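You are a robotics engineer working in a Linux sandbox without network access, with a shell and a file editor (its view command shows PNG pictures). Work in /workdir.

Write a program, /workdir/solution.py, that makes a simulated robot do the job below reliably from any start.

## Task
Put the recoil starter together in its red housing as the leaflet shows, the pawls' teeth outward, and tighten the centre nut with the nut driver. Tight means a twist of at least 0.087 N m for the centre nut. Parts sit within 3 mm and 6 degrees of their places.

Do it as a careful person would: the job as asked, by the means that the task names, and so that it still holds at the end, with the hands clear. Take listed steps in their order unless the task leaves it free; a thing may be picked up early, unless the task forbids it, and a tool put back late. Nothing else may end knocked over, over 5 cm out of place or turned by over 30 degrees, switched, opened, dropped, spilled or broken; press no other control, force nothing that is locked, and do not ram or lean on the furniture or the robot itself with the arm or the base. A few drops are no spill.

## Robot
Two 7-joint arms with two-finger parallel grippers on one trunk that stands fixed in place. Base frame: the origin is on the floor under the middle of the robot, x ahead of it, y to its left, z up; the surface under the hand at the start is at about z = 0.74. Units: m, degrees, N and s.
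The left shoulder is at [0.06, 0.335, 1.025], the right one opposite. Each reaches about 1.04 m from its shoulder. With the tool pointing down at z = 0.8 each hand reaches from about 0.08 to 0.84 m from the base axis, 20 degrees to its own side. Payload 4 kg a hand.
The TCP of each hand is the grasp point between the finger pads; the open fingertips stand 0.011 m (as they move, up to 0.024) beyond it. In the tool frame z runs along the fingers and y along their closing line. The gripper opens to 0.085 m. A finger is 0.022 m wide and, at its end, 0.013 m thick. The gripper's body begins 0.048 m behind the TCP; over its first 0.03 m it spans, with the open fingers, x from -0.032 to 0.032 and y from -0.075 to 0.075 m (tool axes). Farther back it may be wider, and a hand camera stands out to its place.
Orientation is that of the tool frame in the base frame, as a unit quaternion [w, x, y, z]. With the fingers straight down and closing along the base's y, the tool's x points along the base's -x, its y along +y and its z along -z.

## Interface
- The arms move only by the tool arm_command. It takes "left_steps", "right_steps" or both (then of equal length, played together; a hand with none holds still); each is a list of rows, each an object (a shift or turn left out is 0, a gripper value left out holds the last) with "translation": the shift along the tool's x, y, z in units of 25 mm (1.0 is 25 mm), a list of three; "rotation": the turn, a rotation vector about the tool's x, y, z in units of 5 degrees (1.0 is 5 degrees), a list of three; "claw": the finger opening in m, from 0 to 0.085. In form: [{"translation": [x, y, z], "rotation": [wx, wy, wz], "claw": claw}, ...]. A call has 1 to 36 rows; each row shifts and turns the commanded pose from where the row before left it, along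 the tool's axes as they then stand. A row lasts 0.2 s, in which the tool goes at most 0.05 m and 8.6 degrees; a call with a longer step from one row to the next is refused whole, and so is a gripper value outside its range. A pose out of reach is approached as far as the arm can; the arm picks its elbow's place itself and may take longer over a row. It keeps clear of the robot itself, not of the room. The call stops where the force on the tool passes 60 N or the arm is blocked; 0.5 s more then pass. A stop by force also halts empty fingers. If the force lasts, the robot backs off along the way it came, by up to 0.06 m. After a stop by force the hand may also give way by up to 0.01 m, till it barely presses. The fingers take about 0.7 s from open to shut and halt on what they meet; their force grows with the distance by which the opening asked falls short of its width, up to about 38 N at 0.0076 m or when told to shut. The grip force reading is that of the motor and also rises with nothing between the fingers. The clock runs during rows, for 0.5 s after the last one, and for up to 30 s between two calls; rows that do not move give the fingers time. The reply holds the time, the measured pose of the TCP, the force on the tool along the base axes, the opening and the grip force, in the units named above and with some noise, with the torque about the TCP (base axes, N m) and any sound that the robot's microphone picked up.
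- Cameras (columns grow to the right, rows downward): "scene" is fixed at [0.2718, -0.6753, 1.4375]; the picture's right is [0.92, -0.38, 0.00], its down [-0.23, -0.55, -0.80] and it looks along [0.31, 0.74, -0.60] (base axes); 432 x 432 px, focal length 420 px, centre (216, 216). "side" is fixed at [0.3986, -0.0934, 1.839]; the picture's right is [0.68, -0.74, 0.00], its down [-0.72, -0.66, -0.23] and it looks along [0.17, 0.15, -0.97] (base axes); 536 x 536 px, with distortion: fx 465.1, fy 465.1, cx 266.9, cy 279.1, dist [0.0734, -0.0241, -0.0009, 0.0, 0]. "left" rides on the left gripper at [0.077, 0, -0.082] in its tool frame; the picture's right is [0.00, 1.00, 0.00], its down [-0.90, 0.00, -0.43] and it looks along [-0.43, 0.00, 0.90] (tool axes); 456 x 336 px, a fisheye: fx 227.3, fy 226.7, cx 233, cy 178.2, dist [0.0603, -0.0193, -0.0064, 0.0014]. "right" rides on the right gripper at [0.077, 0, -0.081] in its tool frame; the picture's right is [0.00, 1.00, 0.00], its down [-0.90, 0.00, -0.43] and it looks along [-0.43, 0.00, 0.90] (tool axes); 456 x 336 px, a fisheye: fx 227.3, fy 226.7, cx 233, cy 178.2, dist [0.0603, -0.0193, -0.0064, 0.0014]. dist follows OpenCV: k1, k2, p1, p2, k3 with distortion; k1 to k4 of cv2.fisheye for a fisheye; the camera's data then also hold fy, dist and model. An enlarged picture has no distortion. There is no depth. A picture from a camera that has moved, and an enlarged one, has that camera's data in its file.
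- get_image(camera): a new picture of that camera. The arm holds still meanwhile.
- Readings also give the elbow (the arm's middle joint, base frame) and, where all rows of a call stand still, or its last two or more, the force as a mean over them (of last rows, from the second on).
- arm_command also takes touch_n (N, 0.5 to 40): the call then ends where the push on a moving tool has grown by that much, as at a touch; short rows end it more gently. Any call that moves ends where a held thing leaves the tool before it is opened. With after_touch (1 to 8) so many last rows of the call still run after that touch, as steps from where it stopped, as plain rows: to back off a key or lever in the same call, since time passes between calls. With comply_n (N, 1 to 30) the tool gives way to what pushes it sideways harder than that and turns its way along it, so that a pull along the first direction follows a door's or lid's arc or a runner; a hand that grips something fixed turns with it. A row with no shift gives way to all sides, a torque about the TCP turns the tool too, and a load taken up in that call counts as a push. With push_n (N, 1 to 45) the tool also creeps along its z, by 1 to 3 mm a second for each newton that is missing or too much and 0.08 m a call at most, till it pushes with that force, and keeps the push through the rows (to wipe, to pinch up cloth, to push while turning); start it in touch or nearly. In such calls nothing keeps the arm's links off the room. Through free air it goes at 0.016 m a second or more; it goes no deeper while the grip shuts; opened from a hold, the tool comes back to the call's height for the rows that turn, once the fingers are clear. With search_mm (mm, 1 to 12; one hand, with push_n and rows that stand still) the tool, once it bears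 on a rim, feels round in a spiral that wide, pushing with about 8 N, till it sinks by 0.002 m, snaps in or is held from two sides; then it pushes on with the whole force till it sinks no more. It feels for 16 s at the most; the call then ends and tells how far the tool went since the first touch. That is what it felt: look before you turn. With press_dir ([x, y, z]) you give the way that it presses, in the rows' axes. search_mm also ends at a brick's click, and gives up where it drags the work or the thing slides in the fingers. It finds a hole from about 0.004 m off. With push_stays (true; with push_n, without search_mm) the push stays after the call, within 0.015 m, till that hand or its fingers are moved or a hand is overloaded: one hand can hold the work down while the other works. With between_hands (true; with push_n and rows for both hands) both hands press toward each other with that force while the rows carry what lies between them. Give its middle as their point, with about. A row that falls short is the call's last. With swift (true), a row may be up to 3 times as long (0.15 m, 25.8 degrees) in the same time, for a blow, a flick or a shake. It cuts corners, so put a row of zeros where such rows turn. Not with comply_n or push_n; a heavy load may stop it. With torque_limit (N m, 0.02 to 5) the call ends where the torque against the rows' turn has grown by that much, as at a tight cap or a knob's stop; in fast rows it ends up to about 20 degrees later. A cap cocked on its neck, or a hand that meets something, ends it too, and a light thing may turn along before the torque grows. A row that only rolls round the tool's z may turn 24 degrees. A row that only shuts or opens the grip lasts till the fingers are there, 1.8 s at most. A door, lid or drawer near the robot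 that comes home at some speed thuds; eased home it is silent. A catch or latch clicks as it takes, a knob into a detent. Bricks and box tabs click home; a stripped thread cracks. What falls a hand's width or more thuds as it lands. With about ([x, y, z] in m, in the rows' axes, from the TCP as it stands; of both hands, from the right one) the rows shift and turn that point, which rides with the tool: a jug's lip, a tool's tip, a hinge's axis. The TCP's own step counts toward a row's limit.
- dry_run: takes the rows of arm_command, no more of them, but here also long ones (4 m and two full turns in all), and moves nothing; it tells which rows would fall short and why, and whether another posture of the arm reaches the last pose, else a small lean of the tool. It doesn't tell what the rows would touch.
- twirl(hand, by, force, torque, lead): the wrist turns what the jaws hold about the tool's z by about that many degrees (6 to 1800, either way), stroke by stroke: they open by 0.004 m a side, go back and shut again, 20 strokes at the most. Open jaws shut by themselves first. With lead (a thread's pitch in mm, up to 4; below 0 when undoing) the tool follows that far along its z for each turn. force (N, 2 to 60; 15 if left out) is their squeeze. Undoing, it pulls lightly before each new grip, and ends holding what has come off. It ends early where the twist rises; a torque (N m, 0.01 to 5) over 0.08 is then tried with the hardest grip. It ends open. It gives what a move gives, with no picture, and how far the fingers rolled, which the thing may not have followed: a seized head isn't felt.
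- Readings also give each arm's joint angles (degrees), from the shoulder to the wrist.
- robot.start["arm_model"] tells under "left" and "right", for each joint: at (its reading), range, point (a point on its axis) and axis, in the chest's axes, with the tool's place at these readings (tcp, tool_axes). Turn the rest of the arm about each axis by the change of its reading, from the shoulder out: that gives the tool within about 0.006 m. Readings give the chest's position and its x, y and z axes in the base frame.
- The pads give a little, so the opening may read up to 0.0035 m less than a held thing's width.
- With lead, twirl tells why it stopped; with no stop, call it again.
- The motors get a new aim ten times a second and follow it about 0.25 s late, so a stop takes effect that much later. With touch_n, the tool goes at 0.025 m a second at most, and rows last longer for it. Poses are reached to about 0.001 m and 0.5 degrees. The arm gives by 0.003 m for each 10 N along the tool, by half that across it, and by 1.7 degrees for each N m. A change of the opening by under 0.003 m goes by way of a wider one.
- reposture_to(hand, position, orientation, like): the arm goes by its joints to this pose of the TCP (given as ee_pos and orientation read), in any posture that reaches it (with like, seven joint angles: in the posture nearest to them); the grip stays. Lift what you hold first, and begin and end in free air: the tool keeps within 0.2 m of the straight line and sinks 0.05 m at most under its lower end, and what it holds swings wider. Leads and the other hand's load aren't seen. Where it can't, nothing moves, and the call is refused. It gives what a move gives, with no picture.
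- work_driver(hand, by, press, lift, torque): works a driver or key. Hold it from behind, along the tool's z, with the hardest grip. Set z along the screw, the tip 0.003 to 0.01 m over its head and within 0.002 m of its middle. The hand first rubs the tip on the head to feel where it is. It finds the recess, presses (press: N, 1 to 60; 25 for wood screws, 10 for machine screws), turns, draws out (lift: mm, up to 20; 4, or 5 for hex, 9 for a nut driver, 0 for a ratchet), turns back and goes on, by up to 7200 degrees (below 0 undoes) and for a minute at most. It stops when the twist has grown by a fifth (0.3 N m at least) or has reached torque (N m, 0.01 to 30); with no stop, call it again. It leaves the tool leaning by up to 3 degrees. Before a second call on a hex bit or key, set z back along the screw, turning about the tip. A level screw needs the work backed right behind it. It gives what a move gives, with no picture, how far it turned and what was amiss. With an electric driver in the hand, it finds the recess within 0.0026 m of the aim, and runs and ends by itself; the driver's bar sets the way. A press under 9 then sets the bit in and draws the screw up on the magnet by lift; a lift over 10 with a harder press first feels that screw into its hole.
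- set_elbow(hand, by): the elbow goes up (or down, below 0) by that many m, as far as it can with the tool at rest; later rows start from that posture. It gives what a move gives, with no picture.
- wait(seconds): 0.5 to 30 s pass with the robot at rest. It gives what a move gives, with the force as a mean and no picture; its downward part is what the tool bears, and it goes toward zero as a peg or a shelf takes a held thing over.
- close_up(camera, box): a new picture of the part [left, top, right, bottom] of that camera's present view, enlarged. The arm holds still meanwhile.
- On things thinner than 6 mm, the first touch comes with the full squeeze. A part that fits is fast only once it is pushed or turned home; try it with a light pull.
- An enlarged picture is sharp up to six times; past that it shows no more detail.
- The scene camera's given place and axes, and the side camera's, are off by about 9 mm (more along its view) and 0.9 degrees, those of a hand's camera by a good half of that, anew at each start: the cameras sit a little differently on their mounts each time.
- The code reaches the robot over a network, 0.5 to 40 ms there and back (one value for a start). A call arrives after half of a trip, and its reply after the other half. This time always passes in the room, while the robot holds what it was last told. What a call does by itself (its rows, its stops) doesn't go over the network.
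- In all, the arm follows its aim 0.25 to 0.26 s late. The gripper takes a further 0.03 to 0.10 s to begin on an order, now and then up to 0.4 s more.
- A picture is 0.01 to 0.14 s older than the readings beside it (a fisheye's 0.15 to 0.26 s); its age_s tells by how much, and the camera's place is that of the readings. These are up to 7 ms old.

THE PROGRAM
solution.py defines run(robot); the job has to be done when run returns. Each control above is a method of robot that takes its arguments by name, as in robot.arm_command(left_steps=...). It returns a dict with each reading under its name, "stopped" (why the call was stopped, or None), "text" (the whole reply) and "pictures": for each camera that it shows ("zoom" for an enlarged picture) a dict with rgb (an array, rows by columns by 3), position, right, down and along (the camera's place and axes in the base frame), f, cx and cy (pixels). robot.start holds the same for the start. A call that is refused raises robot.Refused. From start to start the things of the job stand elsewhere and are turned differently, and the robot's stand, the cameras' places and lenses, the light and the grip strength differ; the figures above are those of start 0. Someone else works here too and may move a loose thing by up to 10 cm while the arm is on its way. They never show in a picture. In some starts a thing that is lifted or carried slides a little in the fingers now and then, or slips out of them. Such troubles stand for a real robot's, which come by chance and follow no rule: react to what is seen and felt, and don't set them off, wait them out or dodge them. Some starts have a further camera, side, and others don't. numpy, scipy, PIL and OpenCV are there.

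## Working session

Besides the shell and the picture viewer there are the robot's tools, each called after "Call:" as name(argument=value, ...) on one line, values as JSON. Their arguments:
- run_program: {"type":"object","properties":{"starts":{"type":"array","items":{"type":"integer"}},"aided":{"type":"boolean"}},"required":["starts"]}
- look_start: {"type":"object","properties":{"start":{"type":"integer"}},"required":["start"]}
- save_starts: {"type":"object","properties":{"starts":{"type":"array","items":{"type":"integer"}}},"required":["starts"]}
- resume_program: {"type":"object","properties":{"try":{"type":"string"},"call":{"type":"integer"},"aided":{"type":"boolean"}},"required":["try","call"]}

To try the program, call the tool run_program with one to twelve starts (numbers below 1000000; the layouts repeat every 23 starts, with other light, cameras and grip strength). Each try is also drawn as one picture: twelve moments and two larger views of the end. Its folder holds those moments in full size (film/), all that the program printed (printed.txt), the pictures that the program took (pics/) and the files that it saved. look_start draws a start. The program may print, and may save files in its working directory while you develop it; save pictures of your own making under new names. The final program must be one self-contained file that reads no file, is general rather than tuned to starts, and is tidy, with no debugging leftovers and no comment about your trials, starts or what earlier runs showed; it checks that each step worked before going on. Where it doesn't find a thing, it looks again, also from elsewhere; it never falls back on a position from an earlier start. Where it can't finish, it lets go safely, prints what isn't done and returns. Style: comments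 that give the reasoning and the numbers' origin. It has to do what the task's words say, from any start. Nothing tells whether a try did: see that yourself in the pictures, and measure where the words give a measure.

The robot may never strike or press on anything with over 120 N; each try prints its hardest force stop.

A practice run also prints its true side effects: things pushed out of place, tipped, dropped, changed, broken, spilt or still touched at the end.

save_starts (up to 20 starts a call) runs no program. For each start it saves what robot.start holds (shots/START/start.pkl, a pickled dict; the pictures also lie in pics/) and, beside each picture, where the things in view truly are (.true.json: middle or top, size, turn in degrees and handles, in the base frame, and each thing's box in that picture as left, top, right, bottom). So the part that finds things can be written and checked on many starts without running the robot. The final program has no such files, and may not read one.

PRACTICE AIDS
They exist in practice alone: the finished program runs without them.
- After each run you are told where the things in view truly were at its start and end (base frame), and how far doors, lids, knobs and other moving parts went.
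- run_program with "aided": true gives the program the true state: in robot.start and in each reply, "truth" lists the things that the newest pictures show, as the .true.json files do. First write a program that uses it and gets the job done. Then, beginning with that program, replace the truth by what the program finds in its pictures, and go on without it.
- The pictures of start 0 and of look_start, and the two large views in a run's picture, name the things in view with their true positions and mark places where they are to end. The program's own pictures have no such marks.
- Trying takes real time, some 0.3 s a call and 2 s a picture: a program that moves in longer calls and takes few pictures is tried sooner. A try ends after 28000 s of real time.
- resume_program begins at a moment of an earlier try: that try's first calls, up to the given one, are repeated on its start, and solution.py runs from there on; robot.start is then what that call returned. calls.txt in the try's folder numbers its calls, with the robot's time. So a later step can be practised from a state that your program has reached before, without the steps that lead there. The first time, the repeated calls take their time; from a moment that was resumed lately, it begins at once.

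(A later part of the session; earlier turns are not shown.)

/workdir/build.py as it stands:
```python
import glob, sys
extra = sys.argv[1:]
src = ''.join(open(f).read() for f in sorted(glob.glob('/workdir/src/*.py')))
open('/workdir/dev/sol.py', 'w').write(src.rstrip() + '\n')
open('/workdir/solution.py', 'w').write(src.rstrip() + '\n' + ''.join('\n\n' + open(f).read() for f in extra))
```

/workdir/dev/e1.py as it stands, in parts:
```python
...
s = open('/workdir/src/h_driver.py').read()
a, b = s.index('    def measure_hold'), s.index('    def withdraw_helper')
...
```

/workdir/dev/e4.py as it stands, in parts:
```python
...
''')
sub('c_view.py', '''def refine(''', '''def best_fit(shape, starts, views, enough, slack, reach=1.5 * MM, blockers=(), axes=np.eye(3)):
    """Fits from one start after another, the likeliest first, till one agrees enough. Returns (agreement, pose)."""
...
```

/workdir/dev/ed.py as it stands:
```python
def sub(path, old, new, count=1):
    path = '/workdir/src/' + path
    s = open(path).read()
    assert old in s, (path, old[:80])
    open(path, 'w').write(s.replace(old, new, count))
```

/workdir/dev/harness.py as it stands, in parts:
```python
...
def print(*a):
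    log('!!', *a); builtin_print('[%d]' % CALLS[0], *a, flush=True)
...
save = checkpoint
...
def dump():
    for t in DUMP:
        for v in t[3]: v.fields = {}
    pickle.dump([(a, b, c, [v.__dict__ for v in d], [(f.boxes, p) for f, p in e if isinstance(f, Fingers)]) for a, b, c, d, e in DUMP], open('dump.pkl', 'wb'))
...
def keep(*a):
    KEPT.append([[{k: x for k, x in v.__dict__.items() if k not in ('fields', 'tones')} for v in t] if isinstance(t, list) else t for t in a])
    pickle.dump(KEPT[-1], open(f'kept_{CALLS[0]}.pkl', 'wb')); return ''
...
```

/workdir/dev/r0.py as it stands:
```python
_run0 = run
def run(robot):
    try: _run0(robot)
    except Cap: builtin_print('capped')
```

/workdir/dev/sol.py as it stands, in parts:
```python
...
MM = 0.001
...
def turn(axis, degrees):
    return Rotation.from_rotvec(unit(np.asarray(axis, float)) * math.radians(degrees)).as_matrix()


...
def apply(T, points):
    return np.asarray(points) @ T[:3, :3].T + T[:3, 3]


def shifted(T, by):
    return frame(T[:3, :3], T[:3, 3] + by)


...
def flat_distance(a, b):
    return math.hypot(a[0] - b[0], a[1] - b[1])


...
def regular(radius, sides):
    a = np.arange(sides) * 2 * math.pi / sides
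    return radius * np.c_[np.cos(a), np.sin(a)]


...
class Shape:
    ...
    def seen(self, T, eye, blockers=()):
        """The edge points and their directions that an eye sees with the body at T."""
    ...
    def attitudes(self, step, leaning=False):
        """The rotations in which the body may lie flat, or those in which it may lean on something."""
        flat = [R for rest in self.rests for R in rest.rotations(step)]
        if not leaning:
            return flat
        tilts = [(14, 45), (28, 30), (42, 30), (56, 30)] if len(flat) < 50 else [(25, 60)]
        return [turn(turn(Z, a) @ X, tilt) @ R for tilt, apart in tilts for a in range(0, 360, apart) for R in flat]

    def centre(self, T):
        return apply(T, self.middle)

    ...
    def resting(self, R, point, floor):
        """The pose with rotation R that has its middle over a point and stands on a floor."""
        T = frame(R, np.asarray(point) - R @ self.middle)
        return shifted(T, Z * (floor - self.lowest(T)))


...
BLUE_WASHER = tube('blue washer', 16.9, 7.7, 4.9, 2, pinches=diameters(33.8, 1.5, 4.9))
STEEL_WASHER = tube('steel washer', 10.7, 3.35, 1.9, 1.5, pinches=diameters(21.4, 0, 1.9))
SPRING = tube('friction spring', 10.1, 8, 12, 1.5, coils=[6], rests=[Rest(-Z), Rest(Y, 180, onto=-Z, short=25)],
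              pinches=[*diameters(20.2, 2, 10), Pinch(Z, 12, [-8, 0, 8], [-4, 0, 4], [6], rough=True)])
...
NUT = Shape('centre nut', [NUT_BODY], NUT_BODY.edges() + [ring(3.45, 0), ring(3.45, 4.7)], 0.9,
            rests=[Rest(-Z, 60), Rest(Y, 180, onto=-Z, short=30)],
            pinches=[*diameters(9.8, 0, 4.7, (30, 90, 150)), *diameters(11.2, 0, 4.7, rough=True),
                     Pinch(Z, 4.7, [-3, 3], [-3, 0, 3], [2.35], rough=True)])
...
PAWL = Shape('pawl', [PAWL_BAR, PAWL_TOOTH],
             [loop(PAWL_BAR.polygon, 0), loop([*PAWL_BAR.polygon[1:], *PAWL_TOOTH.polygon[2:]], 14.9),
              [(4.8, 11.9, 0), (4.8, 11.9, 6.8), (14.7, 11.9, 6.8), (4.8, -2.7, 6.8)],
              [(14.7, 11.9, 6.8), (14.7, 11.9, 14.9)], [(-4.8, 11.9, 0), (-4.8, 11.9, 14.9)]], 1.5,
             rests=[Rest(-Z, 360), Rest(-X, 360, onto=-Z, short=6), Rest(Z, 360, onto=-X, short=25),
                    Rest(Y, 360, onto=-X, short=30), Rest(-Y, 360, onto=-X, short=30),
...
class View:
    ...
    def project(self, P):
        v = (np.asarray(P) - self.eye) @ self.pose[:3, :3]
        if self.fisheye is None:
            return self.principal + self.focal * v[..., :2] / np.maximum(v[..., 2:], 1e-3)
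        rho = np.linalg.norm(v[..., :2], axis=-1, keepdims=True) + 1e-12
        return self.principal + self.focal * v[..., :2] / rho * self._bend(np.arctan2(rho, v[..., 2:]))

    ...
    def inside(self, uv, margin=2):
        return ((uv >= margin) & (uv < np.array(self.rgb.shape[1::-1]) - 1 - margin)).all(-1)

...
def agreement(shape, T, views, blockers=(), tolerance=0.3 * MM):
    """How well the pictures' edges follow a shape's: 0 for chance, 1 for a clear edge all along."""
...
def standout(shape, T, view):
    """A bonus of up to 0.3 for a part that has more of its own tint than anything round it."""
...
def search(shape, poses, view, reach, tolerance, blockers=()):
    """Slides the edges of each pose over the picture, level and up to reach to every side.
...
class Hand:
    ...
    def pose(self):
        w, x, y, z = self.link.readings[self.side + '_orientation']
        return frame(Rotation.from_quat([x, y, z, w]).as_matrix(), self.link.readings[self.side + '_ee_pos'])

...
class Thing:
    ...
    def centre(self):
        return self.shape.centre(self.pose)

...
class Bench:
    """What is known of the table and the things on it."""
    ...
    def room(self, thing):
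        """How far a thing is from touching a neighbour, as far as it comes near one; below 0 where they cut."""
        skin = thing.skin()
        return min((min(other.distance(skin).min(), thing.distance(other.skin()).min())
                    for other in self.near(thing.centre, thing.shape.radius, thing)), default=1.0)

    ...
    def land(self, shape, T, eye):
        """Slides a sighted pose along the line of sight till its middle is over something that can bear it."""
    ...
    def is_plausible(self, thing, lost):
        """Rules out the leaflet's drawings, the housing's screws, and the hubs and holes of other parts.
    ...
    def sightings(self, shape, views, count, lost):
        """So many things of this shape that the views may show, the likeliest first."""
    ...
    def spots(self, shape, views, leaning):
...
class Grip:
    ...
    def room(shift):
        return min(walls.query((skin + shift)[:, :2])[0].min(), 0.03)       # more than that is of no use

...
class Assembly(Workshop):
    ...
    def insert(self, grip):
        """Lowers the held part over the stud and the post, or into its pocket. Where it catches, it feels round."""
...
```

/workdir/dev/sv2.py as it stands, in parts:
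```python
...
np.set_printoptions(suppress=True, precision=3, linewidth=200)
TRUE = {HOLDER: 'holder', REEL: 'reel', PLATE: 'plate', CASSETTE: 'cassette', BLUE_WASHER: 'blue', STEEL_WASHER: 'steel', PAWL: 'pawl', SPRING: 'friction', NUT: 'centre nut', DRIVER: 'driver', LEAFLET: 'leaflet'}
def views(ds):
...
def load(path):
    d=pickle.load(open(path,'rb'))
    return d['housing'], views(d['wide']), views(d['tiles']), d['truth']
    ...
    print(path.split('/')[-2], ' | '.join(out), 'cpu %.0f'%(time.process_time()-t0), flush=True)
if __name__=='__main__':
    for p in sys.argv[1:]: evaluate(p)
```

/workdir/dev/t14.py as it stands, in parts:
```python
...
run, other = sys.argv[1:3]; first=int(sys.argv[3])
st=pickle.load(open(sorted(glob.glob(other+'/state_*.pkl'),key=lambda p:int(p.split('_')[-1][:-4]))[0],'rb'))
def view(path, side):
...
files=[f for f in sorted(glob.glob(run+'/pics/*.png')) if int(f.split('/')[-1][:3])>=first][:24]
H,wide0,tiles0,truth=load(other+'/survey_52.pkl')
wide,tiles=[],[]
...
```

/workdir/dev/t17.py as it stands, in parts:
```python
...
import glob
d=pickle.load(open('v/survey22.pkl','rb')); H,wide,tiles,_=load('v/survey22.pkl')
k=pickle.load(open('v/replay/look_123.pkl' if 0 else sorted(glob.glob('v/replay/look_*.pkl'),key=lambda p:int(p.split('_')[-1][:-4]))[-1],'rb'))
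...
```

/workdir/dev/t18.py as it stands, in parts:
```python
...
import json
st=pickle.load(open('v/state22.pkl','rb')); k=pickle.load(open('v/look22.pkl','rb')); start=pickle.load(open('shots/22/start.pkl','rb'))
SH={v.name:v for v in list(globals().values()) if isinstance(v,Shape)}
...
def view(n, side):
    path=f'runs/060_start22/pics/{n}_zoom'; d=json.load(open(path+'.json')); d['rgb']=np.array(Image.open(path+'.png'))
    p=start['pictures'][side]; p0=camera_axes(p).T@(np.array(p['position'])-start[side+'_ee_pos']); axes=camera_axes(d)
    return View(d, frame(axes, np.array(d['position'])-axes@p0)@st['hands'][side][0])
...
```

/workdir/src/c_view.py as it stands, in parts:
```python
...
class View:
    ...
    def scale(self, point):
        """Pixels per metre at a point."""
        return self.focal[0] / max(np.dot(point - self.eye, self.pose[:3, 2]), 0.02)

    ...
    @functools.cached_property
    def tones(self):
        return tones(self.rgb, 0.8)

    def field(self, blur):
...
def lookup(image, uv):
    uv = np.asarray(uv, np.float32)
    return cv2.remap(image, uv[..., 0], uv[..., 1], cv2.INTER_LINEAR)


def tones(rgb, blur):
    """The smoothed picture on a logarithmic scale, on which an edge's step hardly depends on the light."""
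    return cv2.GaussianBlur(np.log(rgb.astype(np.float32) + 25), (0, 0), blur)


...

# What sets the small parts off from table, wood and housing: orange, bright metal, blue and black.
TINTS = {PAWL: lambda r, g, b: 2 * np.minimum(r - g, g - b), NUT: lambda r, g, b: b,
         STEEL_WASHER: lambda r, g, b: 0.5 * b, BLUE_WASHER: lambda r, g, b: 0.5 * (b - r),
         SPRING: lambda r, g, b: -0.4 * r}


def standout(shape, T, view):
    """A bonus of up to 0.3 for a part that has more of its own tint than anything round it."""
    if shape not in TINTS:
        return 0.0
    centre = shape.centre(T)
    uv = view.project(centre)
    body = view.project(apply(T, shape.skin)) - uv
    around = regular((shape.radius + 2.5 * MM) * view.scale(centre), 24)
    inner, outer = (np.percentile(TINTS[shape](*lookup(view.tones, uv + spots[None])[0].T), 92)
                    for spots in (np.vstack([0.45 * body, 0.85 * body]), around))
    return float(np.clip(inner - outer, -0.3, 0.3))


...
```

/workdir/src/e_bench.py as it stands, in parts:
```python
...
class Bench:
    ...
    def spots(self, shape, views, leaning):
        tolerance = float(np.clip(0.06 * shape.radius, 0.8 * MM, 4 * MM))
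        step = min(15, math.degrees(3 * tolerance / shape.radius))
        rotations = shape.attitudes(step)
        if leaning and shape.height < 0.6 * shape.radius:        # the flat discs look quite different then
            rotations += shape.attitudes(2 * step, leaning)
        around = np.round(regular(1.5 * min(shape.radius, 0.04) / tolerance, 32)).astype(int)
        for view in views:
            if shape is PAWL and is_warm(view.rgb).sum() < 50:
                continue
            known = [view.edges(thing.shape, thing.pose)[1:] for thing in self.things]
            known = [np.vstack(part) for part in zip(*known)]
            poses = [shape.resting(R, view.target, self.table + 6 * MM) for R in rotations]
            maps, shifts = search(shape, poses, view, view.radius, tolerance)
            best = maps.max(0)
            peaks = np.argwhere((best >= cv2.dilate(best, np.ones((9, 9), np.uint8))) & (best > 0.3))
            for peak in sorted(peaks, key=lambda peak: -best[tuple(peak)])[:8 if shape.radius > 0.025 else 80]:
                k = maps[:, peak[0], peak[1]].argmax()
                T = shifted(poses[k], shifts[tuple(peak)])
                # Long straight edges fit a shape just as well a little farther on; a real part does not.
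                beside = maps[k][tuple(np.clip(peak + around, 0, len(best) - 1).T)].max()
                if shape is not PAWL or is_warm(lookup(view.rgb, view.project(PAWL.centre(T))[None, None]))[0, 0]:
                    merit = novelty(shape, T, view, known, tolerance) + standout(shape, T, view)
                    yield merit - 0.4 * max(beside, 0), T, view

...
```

```bash
cd /workdir; cat > dev/t19.py <<'EOF'
"""Rank of the true small parts among the survey's sightings."""
from sv2 import *
import glob, os
from multiprocessing import Pool
sol.log=lambda *a: None
SH={v.name:v for v in list(globals().values()) if isinstance(v,Shape)}
def cases():
    out=[]; seen=set()
    for run in sorted(glob.glob('runs/*'))[::-1]:
        n=run.split('start')[-1]
        states=sorted(glob.glob(run+'/state_*.pkl'),key=lambda p:int(p.split('_')[-1][:-4]))
        if n in seen or not os.path.exists(run+'/survey_52.pkl') or len(states)<2: continue
        st=pickle.load(open(states[1],'rb'))
        if st.get('left')!=13 or len(st['things'])<13: continue
        seen.add(n); out.append((run[5:],run+'/survey_52.pkl',[(a,b) for a,b,_,_ in st['things']]))
    k=pickle.load(open('v/look22.pkl','rb'))
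    out.append(('060_start22','v/survey22.pkl',[(a,b) for a,b,_,_ in k['things']]+[('pawl',PAWL.resting(turn(Z,71),(.759,-.148,0),.74)),('friction spring',SPRING.resting(turn(X,90),(.691,-.228,0),.74)),('centre nut',NUT.resting(np.eye(3),(.63,-.121,0),.74))]))
    return out
def one(case):
    name,path,things=case; H,wide,tiles,_=load(path); B=Bench(H); out=[]
    rest=[Thing(SH[n],T) for n,T in things[1:]]
    B.things+= [t for t in rest if t.shape not in (PAWL,SPRING,NUT)]
    for shape in (PAWL,SPRING,NUT):
        true=[t for t in rest if t.shape is shape]
        if shape.name.split()[-1] in sys.argv[1:]:
            t0=time.process_time(); spots=sorted(B.spots(shape,tiles,False),key=lambda s:-s[0]); B.spots=lambda *a: spots
            found=B.sightings(shape,tiles,30,False); del B.spots
            for t in true:
                rank=next((i for i,f in enumerate(found) if flat_distance(f.centre,t.centre)<.012),None)
                m=max((s[0] for s in spots if flat_distance(shape.centre(s[1]),t.centre)<.012),default=0)
                out.append('%s r%d rank %s %.2f'%(shape.name.split()[-1],shape.rests.index(t.rest),rank,m))
            out.append('(%.0fs)'%(time.process_time()-t0))
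        B.things+=true
    return name.ljust(12)+' | '.join(out)
if __name__=='__main__':
    with Pool(2) as p:
        for r in p.imap(one,cases()): print(r,flush=True)
EOF
timeout 570 python3 dev/t19.py pawl spring nut
```

```text
061_start21 pawl r0 rank 0 1.05 | pawl r0 rank 1 1.03 | (25s) | spring r0 rank 0 0.93 | (6s) | nut r0 rank 0 0.82 | (5s)
059_start19 pawl r0 rank 0 0.90 | pawl r0 rank 1 0.86 | (17s) | spring r0 rank 0 0.98 | (6s) | nut r1 rank 0 0.62 | (5s)
059_start18 pawl r0 rank 0 0.89 | pawl r0 rank 1 0.75 | (25s) | spring r0 rank 0 1.12 | (7s) | nut r0 rank 0 0.98 | (5s)
058_start17 pawl r0 rank 0 0.95 | pawl r5 rank 1 0.55 | (23s) | spring r0 rank 0 0.85 | (7s) | nut r0 rank 0 0.83 | (6s)
058_start16 pawl r0 rank 0 0.96 | pawl r0 rank 1 0.95 | (20s) | spring r0 rank 0 0.94 | (7s) | nut r0 rank 0 0.80 | (5s)
055_start14 pawl r0 rank 0 1.02 | pawl r0 rank 1 0.84 | (23s) | spring r0 rank 0 1.02 | (6s) | nut r0 rank 0 0.55 | (4s)
053_start15 pawl r0 rank 0 0.80 | pawl r0 rank 1 0.77 | (16s) | spring r0 rank 0 0.92 | (6s) | nut r0 rank 0 0.84 | (5s)
053_start13 pawl r0 rank 0 0.93 | pawl r0 rank 1 0.89 | (21s) | spring r0 rank 0 0.95 | (6s) | nut r0 rank 0 0.84 | (5s)
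053_start12 pawl r0 rank 0 0.96 | pawl r0 rank 1 0.85 | (20s) | spring r0 rank 0 0.96 | (6s) | nut r0 rank 0 0.79 | (5s)
052_start24 pawl r0 rank 0 0.97 | pawl r0 rank 1 0.64 | (20s) | spring r0 rank 0 0.98 | (6s) | nut r0 rank 0 0.81 | (5s)
052_start1  pawl r0 rank 0 0.97 | pawl r0 rank 1 0.59 | (16s) | spring r0 rank 0 0.92 | (5s) | nut r0 rank 0 0.49 | (4s)
050_start9  pawl r0 rank 0 0.94 | pawl r3 rank 1 0.92 | (19s) | spring r0 rank 0 0.84 | (6s) | nut r0 rank 0 0.83 | (5s)
050_start2  pawl r0 rank 0 1.02 | pawl r0 rank 1 0.93 | (21s) | spring r0 rank 0 1.01 | (6s) | nut r0 rank 0 0.76 | (5s)
050_start11 pawl r2 rank 0 1.02 | pawl r2 rank 1 1.01 | (18s) | spring r0 rank 0 0.96 | (6s) | nut r0 rank 0 0.69 | (5s)
049_start6  pawl r0 rank 0 0.90 | pawl r0 rank 1 0.76 | (28s) | spring r1 rank 0 0.64 | (9s) | nut r0 rank 0 0.92 | (5s)
049_start5  pawl r0 rank 0 0.95 | pawl r0 rank 1 0.85 | (16s) | spring r0 rank 0 0.91 | (6s) | nut r0 rank 0 0.58 | (5s)
043_start10 pawl r0 rank 0 0.96 | pawl r0 rank 1 0.75 | (19s) | spring r0 rank 0 0.90 | (6s) | nut r1 rank 0 0.60 | (6s)
060_start22 pawl r0 rank 0 0.92 | pawl r0 rank 1 0.40 | (18s) | spring r0 rank None 0.00 | (8s) | nut r0 rank None -0.29 | (5s)
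```

```bash
cd /workdir; cat > dev/t20.py <<'EOF'
from sv2 import *
from PIL import Image
H,wide,tiles,_=load('v/survey22.pkl')
ims=[v.rgb for v in tiles if v.inside(v.project(np.array([.759,-.148,.747])),-40)]
Image.fromarray(np.hstack(ims)).save('v/a.png')
B=Bench(H)
for m,T,v in sorted(B.spots(PAWL,tiles,False),key=lambda s:-s[0])[:12]: print(round(m,2),PAWL.centre(T),PAWL.rests.index(Thing(PAWL,T).rest),round(standout(PAWL,T,v),2),round(agreement(PAWL,T,[v],tolerance=.9*MM),2))
EOF
python3 dev/t20.py
```

```text
0.92 [ 0.526 -0.309  0.753] 0 0.3 0.7
0.66 [ 0.526 -0.301  0.75 ] 5 0.3 0.44
0.65 [ 0.534 -0.294  0.753] 0 0.28 0.38
0.57 [ 0.53  -0.294  0.75 ] 5 0.3 0.34
0.5 [ 0.525 -0.365  0.752] 6 0.01 0.59
0.49 [ 0.623 -0.357  0.752] 6 0.01 0.74
0.48 [ 0.584 -0.359  0.752] 6 0.0 0.65
0.48 [ 0.565 -0.361  0.752] 6 0.02 0.54
0.46 [ 0.564 -0.361  0.752] 6 0.02 0.55
0.46 [ 0.667 -0.176  0.758] 3 0.02 0.53
0.46 [ 0.604 -0.358  0.752] 6 0.0 0.7
0.44 [ 0.638 -0.355  0.752] 6 -0.0 0.71
```

View /workdir/v/a.png

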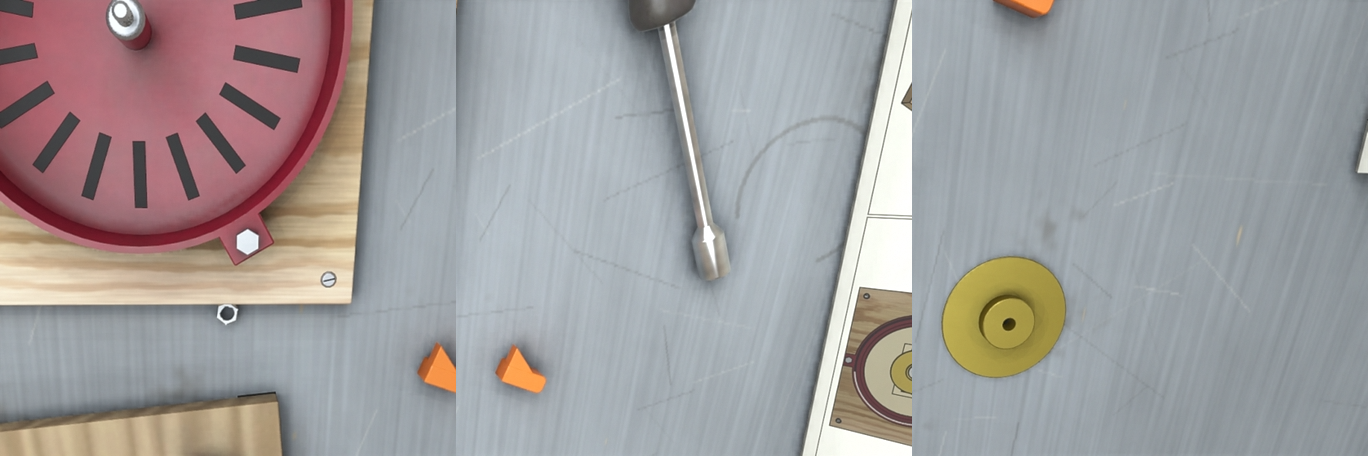

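```bash
cd /workdir; cat > dev/t20.py <<'EOF'
from sv2 import *
from PIL import Image
H,wide,tiles,_=load('v/survey22.pkl')
true=np.array([.759,-.148,.747]); B=Bench(H)
for v in tiles:
    if not v.inside(v.project(true),-40): continue
    print(v.target, v.eye, v.project(true))
    for m,T,_ in sorted(B.spots(PAWL,[v],False),key=lambda s:-s[0])[:3]: print('  ',round(m,2),PAWL.centre(T),PAWL.rests.index(Thing(PAWL,T).rest),round(standout(PAWL,T,v),2),round(agreement(PAWL,T,[v],tolerance=.9*MM),2))
    shape=PAWL; tol=float(np.clip(0.06 * shape.radius, 0.8 * MM, 4 * MM)); step=min(15, math.degrees(3 * tol / shape.radius))
    poses=[shape.resting(R, v.target, B.table + 6 * MM) for R in shape.attitudes(step)]
    maps,shifts=search(shape,poses,v,v.radius,tol); best=maps.max(0)
    peaks=np.argwhere((best >= cv2.dilate(best, np.ones((9, 9), np.uint8))) & (best > 0.3)); peaks=sorted(peaks,key=lambda p:-best[tuple(p)])
    for i,p in enumerate(peaks):
        k=maps[:,p[0],p[1]].argmax(); T=shifted(poses[k],shifts[tuple(p)])
        if flat_distance(shape.centre(T),true)<.015: print('     peak',i,len(peaks),best[tuple(p)],shape.rests.index(Thing(PAWL,T).rest),shape.centre(T), standout(shape,T,v))
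EOF
python3 dev/t20.py
```

```text
[ 0.645 -0.09   0.74 ] [ 0.628 -0.027  1.135] [453.24  360.899]
   0.46 [ 0.667 -0.176  0.758] 3 0.02 0.53
   0.35 [ 0.666 -0.074  0.75 ] 5 0.11 0.47
   0.3 [ 0.657 -0.164  0.758] 4 0.01 0.37
     peak 117 236 0.4494424 4 [ 0.745 -0.144  0.758] 0.30000001192092896
     peak 140 236 0.43024316 3 [ 0.75  -0.153  0.758] 0.30000001192092896
     peak 180 236 0.39245427 2 [ 0.75  -0.144  0.753] 0.30000001192092896
[ 0.82 -0.09  0.74] [ 0.628 -0.027  1.135] [ 72.706 361.894]
   0.4 [ 0.759 -0.155  0.758] 3 0.12 0.34
   0.38 [ 0.933 -0.116  0.758] 4 0.09 0.48
   0.36 [ 0.934 -0.121  0.753] 0 0.11 0.41
     peak 0 109 0.6791254 3 [ 0.759 -0.155  0.758] 0.12467008829116821
     peak 20 109 0.40620244 3 [ 0.763 -0.139  0.758] -0.30000001192092896
[ 0.82 -0.27  0.74] [ 0.648 -0.201  1.133] [114.518 -24.893]
   0.29 [ 0.77  -0.307  0.753] 0 0.05 0.27
   0.26 [ 0.761 -0.162  0.758] 3 0.3 0.04
     peak 9 39 0.42856878 3 [ 0.761 -0.162  0.758] 0.30000001192092896
     peak 26 39 0.3439834 0 [ 0.76  -0.155  0.753] 0.30000001192092896
```

```bash
cd /workdir; python3 - <<'EOF'
import sys; sys.path.insert(0,'dev')
from ed import sub
sub('../dev/t19.py', """                out.append('%s r%d rank %s %.2f'%(shape.name.split()[-1],shape.rests.index(t.rest),rank,m))
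""", """                out.append('%s r%d rank %s %.2f'%(shape.name.split()[-1],shape.rests.index(t.rest),rank,m))
            false=[f for f in found if all(flat_distance(f.centre,t.centre)>.03 for t in true)]
            out.append('false '+' '.join('%.2f'%MERIT[f.pose.tobytes()] for f in (false[0],false[min(8,len(false)-1)])))
""")
sub('../dev/t19.py', "found=B.sightings(shape,tiles,30,False); del B.spots", "found=B.sightings(shape,tiles,30,False); del B.spots; MERIT={B.land(shape,T,v.eye).pose.tobytes():m for m,T,v in spots[:400]}")
sub('../dev/t19.py', "(.63,-.121,0)", "(.645,-.121,0)")
EOF
cp dev/sol.py v/sol_before.py; timeout 570 python3 dev/t19.py spring nut > v/rank0.txt; cat v/rank0.txt
```

```text
061_start21 spring r0 rank 0 0.93 | false 0.56 0.35 | (9s) | nut r0 rank 0 0.82 | false 0.48 0.35 | (6s)
059_start19 spring r0 rank 0 0.98 | false 0.52 0.32 | (8s) | nut r1 rank 0 0.62 | false 0.38 0.32 | (7s)
059_start18 spring r0 rank 0 1.12 | false 0.55 0.29 | (8s) | nut r0 rank 0 0.98 | false 0.42 0.30 | (7s)
058_start17 spring r0 rank 0 0.85 | false 0.54 0.32 | (7s) | nut r0 rank 0 0.83 | false 0.40 0.28 | (6s)
058_start16 spring r0 rank 0 0.94 | false 0.49 0.29 | (8s) | nut r0 rank 0 0.80 | false 0.43 0.29 | (6s)
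055_start14 spring r0 rank 0 1.02 | false 0.47 0.29 | (9s) | nut r0 rank 0 0.55 | false 0.40 0.32 | (6s)
053_start15 spring r0 rank 0 0.92 | false 0.53 0.33 | (7s) | nut r0 rank 0 0.84 | false 0.72 0.38 | (6s)
053_start13 spring r0 rank 0 0.95 | false 0.53 0.32 | (8s) | nut r0 rank 0 0.84 | false 0.67 0.36 | (5s)
053_start12 spring r0 rank 0 0.96 | false 0.56 0.30 | (8s) | nut r0 rank 0 0.79 | false 0.50 0.31 | (6s)
052_start24 spring r0 rank 0 0.98 | false 0.61 0.34 | (8s) | nut r0 rank 0 0.81 | false 0.42 0.31 | (6s)
052_start1  spring r0 rank 0 0.92 | false 0.51 0.35 | (8s) | nut r0 rank 0 0.49 | false 0.48 0.25 | (6s)
050_start9  spring r0 rank 0 0.84 | false 0.39 0.29 | (8s) | nut r0 rank 0 0.83 | false 0.37 0.28 | (6s)
050_start2  spring r0 rank 0 1.01 | false 0.52 0.31 | (8s) | nut r0 rank 0 0.76 | false 0.39 0.32 | (7s)
050_start11 spring r0 rank 0 0.96 | false 0.51 0.34 | (8s) | nut r0 rank 0 0.69 | false 0.41 0.31 | (6s)
049_start6  spring r1 rank 0 0.64 | false 0.52 0.33 | (9s) | nut r0 rank 0 0.92 | false 0.71 0.38 | (6s)
049_start5  spring r0 rank 0 0.91 | false 0.56 0.33 | (9s) | nut r0 rank 0 0.58 | false 0.36 0.28 | (7s)
043_start10 spring r0 rank 0 0.90 | false 0.59 0.34 | (9s) | nut r1 rank 0 0.60 | false 0.41 0.31 | (7s)
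060_start22 spring r0 rank None 0.00 | false 0.61 0.39 | (10s) | nut r0 rank 1 0.70 | false 0.71 0.34 | (7s)
```

```bash
cd /workdir; python3 - <<'EOF'
import sys; sys.path.insert(0,'dev')
from ed import sub
sub('c_view.py', """    def tones(self):
        return tones(self.rgb, 0.8)
""", """    def tints(self):
        \"\"\"The tones of red, green and blue, and how strongly they ripple from one pixel to the next.\"\"\"
        fine = tones(self.rgb, 0.8)
        return np.dstack([fine, cv2.GaussianBlur(np.abs(fine - tones(self.rgb, 2)).mean(2), (0, 0), 2)])
""")
sub('c_view.py', """# What sets the small parts off from table, wood and housing: orange, bright metal, blue and black.
TINTS = {PAWL: lambda r, g, b: 2 * np.minimum(r - g, g - b), NUT: lambda r, g, b: b,
         STEEL_WASHER: lambda r, g, b: 0.5 * b, BLUE_WASHER: lambda r, g, b: 0.5 * (b - r),
         SPRING: lambda r, g, b: -0.4 * r}
""", """# What sets the small parts off from table, wood and housing: orange, bright metal, blue, and black glinting coils.
TINTS = {PAWL: lambda r, g, b, _: 2 * np.minimum(r - g, g - b), NUT: lambda r, g, b, _: b,
         STEEL_WASHER: lambda r, g, b, _: 0.5 * b, BLUE_WASHER: lambda r, g, b, _: 0.5 * (b - r),
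         SPRING: lambda r, g, b, ripple: 3 * ripple - 0.15 * r}
""")
sub('c_view.py', """    inner, outer = (np.percentile(TINTS[shape](*lookup(view.tones, uv + spots[None])[0].T), 92)
                    for spots in (np.vstack([0.45 * body, 0.85 * body]), around))
""", """    inner, outer = (np.percentile(TINTS[shape](*lookup(view.tints, uv + spots[None])[0].T), share)
                    for spots, share in ((np.vstack([0.45 * body, 0.85 * body]), 92), (around, 84)))
""")
sub('e_bench.py', "[:8 if shape.radius > 0.025 else 80]", "[:8 if shape.radius > 0.025 else 140]")
EOF
grep -n "tones" src/*.py dev/harness.py | cut -c1-150; sed -i "s/('fields', 'tones')/('fields', 'tints')/g" dev/harness.py; python3 build.py dev/harness.py dev/r0.py;  timeout 570 python3 dev/t19.py spring nut > v/rank1.txt; cat v/rank1.txt
```

```text
src/c_view.py:52:        """The tones of red, green and blue, and how strongly they ripple from one pixel to the next."""
src/c_view.py:53:        fine = tones(self.rgb, 0.8)
src/c_view.py:54:        return np.dstack([fine, cv2.GaussianBlur(np.abs(fine - tones(self.rgb, 2)).mean(2), (0, 0), 2)])
src/c_view.py:79:def tones(rgb, blur):
src/c_view.py:86:    smooth = tones(rgb, 0.8 * blur)
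src/c_view.py:170:    images = [tones(view.rgb, max(0.8, 0.15 * MM * view.scale(shape.centre(T)))) for view in views]
dev/harness.py:70:    KEPT.append([[{k: x for k, x in v.__dict__.items() if k not in ('fields', 'tones')} for v in t] if isinstance(t, list) else t fo
dev/harness.py:72:def plain(v): return {k: x for k, x in v.__dict__.items() if k not in ('fields', 'tones')}
061_start21 spring r0 rank 0 1.06 | false 0.62 0.41 | (9s) | nut r0 rank 0 0.82 | false 0.56 0.45 | (6s)
059_start19 spring r0 rank 0 1.06 | false 0.65 0.39 | (10s) | nut r1 rank 0 0.62 | false 0.45 0.35 | (7s)
059_start18 spring r0 rank 0 1.24 | false 0.60 0.48 | (8s) | nut r0 rank 0 0.98 | false 0.44 0.37 | (7s)
058_start17 spring r0 rank 0 0.91 | false 0.66 0.39 | (8s) | nut r0 rank 0 0.83 | false 0.43 0.34 | (7s)
058_start16 spring r0 rank 0 1.01 | false 0.63 0.36 | (8s) | nut r0 rank 0 0.81 | false 0.54 0.33 | (6s)
055_start14 spring r0 rank 0 1.13 | false 0.56 0.40 | (8s) | nut r0 rank 0 0.55 | false 0.50 0.39 | (7s)
053_start15 spring r0 rank 0 0.99 | false 0.65 0.47 | (9s) | nut r0 rank 0 0.84 | false 0.80 0.43 | (6s)
053_start13 spring r0 rank 0 1.02 | false 0.62 0.46 | (9s) | nut r0 rank 0 0.84 | false 0.73 0.45 | (7s)
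053_start12 spring r0 rank 0 1.08 | false 0.73 0.39 | (8s) | nut r0 rank 0 0.80 | false 0.54 0.34 | (6s)
052_start24 spring r0 rank 0 1.00 | false 0.72 0.42 | (8s) | nut r0 rank 0 0.81 | false 0.58 0.39 | (6s)
052_start1  spring r0 rank 0 0.94 | false 0.68 0.43 | (8s) | nut r0 rank 1 0.50 | false 0.54 0.34 | (6s)
050_start9  spring r0 rank 0 1.19 | false 0.61 0.40 | (9s) | nut r0 rank 0 0.84 | false 0.40 0.33 | (6s)
050_start2  spring r0 rank 0 1.06 | false 0.60 0.39 | (8s) | nut r0 rank 0 0.77 | false 0.39 0.35 | (6s)
050_start11 spring r0 rank 0 1.09 | false 0.66 0.45 | (9s) | nut r0 rank 0 0.70 | false 0.54 0.40 | (8s)
049_start6  spring r1 rank 1 0.64 | false 0.66 0.46 | (10s) | nut r0 rank 0 0.92 | false 0.72 0.40 | (8s)
049_start5  spring r0 rank 0 0.98 | false 0.68 0.43 | (10s) | nut r0 rank 0 0.63 | false 0.51 0.34 | (8s)
043_start10 spring r0 rank 0 0.94 | false 0.64 0.42 | (8s) | nut r1 rank 0 0.60 | false 0.43 0.35 | (7s)
060_start22 spring r0 rank 5 0.51 | false 0.63 0.45 | (8s) | nut r0 rank 1 0.71 | false 0.84 0.38 | (7s)
```

```bash
cd /workdir; python3 - <<'EOF'
import sys; sys.path.insert(0,'dev')
from ed import sub
sub('c_view.py', """    inner, outer = (np.percentile(TINTS[shape](*lookup(view.tints, uv + spots[None])[0].T), share)
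                    for spots, share in ((np.vstack([0.45 * body, 0.85 * body]), 92), (around, 84)))
""", """    inner, outer = (np.percentile(TINTS[shape](*lookup(view.tints, uv + spots[None])[0].T), 92)
                    for spots in (np.vstack([0.45 * body, 0.85 * body]), around))
""")
EOF
python3 build.py dev/harness.py dev/r0.py; cat > dev/t21.py <<'EOF'
from t19 import *
def collect(case):
    name,path,things=case; H,wide,tiles,_=load(path); B=Bench(H)
    rest=[Thing(SH[n],T) for n,T in things[1:]]
    B.things+= [t for t in rest if t.shape not in (SPRING,NUT)]
    true=[t for t in rest if t.shape is SPRING][0]
    sol.standout=lambda *a: 0.0
    out=[]
    for m,T,v in B.spots(SPRING,tiles,False):
        if m<-.05: continue
        th=B.land(SPRING,T,v.eye)
        if not B.is_plausible(th,False) or B.room(th)<-4*MM: continue
        c=SPRING.centre(T); uv=v.project(c); body=v.project(apply(T,SPRING.skin))-uv; around=regular((SPRING.radius+2.5*MM)*v.scale(c),24)
        out.append((m,th.centre,flat_distance(th.centre,true.centre),*[lookup(v.tints,uv+s[None])[0] for s in (np.vstack([.45*body,.85*body]),around)]))
    return name,SPRING.rests.index(true.rest),out
if __name__=='__main__':
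    with Pool(2) as p: pickle.dump(p.map(collect,cases()),open('v/springs.pkl','wb'))
EOF
timeout 570 python3 dev/t21.py; cat > dev/t22.py <<'EOF'
import pickle, numpy as np
D=pickle.load(open('v/springs.pkl','rb'))
P=np.percentile
def ev(label,f):
    res=[]
    for name,rest,spots in D:
        s=sorted(((m+f(i,o),c,d) for m,c,d,i,o in spots),key=lambda x:-x[0]); kept=[]
        for m,c,d in s:
            if all(np.hypot(*(c-k[1])[:2])>.0117 for k in kept): kept.append((m,c,d))
            if len(kept)>30: break
        true=max((m for m,c,d in s if d<.012),default=0); false=[m for m,c,d in kept if d>.03]
        res.append((name,rest,true-false[0],sum(x>true for x in false)))
    print(label.ljust(40),'upright min margin %.2f'%min(r[2] for r in res if r[1]==0),[(round(r[2],2),r[3]) for r in res if r[1]])
cl=lambda x,c=.3: float(np.clip(x,-c,c))
ev('dark',lambda i,o: cl(P(-.4*i[:,0],92)-P(-.4*o[:,0],92)))
for a in (3,5,8):
  for b in (0,.15,.3):
    ev(f'ripple {a} dark {b}',lambda i,o: cl(P(a*i[:,3]-b*i[:,0],92)-P(a*o[:,3]-b*o[:,0],92)))
for a in (4,8):
  for b in (0,.2):
    for q in (50,70):
      ev(f'ripple {a} dark {b} q{q}',lambda i,o: cl(P(a*i[:,3]-b*i[:,0],q)-P(a*o[:,3]-b*o[:,0],92)))
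EOF
python3 dev/t22.py
```

```text
dark                                     upright min margin -0.36 [(np.float32(0.12), np.int64(0))]
ripple 3 dark 0                          upright min margin -0.07 [(np.float32(0.01), np.int64(0))]
ripple 3 dark 0.15                       upright min margin -0.12 [(np.float32(-0.02), np.int64(1))]
ripple 3 dark 0.3                        upright min margin -0.14 [(np.float32(-0.04), np.int64(1))]
ripple 5 dark 0                          upright min margin -0.14 [(np.float32(-0.07), np.int64(1))]
ripple 5 dark 0.15                       upright min margin -0.14 [(np.float32(-0.07), np.int64(1))]
ripple 5 dark 0.3                        upright min margin -0.14 [(np.float32(-0.07), np.int64(1))]
ripple 8 dark 0                          upright min margin -0.14 [(np.float32(-0.07), np.int64(1))]
ripple 8 dark 0.15                       upright min margin -0.14 [(np.float32(-0.07), np.int64(1))]
ripple 8 dark 0.3                        upright min margin -0.14 [(np.float32(-0.07), np.int64(1))]
ripple 4 dark 0 q50                      upright min margin -0.01 [(np.float32(0.12), np.int64(0))]
ripple 4 dark 0 q70                      upright min margin -0.05 [(np.float32(0.01), np.int64(0))]
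ripple 4 dark 0.2 q50                    upright min margin -0.02 [(np.float32(0.1), np.int64(0))]
ripple 4 dark 0.2 q70                    upright min margin -0.05 [(np.float32(0.01), np.int64(0))]
ripple 8 dark 0 q50                      upright min margin -0.08 [(np.float32(0.01), np.int64(0))]
ripple 8 dark 0 q70                      upright min margin -0.14 [(np.float32(-0.07), np.int64(1))]
ripple 8 dark 0.2 q50                    upright min margin -0.10 [(np.float32(0.01), np.int64(0))]
ripple 8 dark 0.2 q70                    upright min margin -0.15 [(np.float32(-0.07), np.int64(1))]
```

```bash
cd /workdir && wc -l src/*.py && cat dev/ed.py
```

```text
   107 src/a_head.py
   299 src/b_shapes.py
   290 src/c_view.py
   253 src/d_hand.py
   231 src/e_bench.py
   200 src/f_plan.py
   583 src/g_job.py
   389 src/h_driver.py
  2352 total
def sub(path, old, new, count=1):
    path = '/workdir/src/' + path
    s = open(path).read()
    assert old in s, (path, old[:80])
    open(path, 'w').write(s.replace(old, new, count))
```

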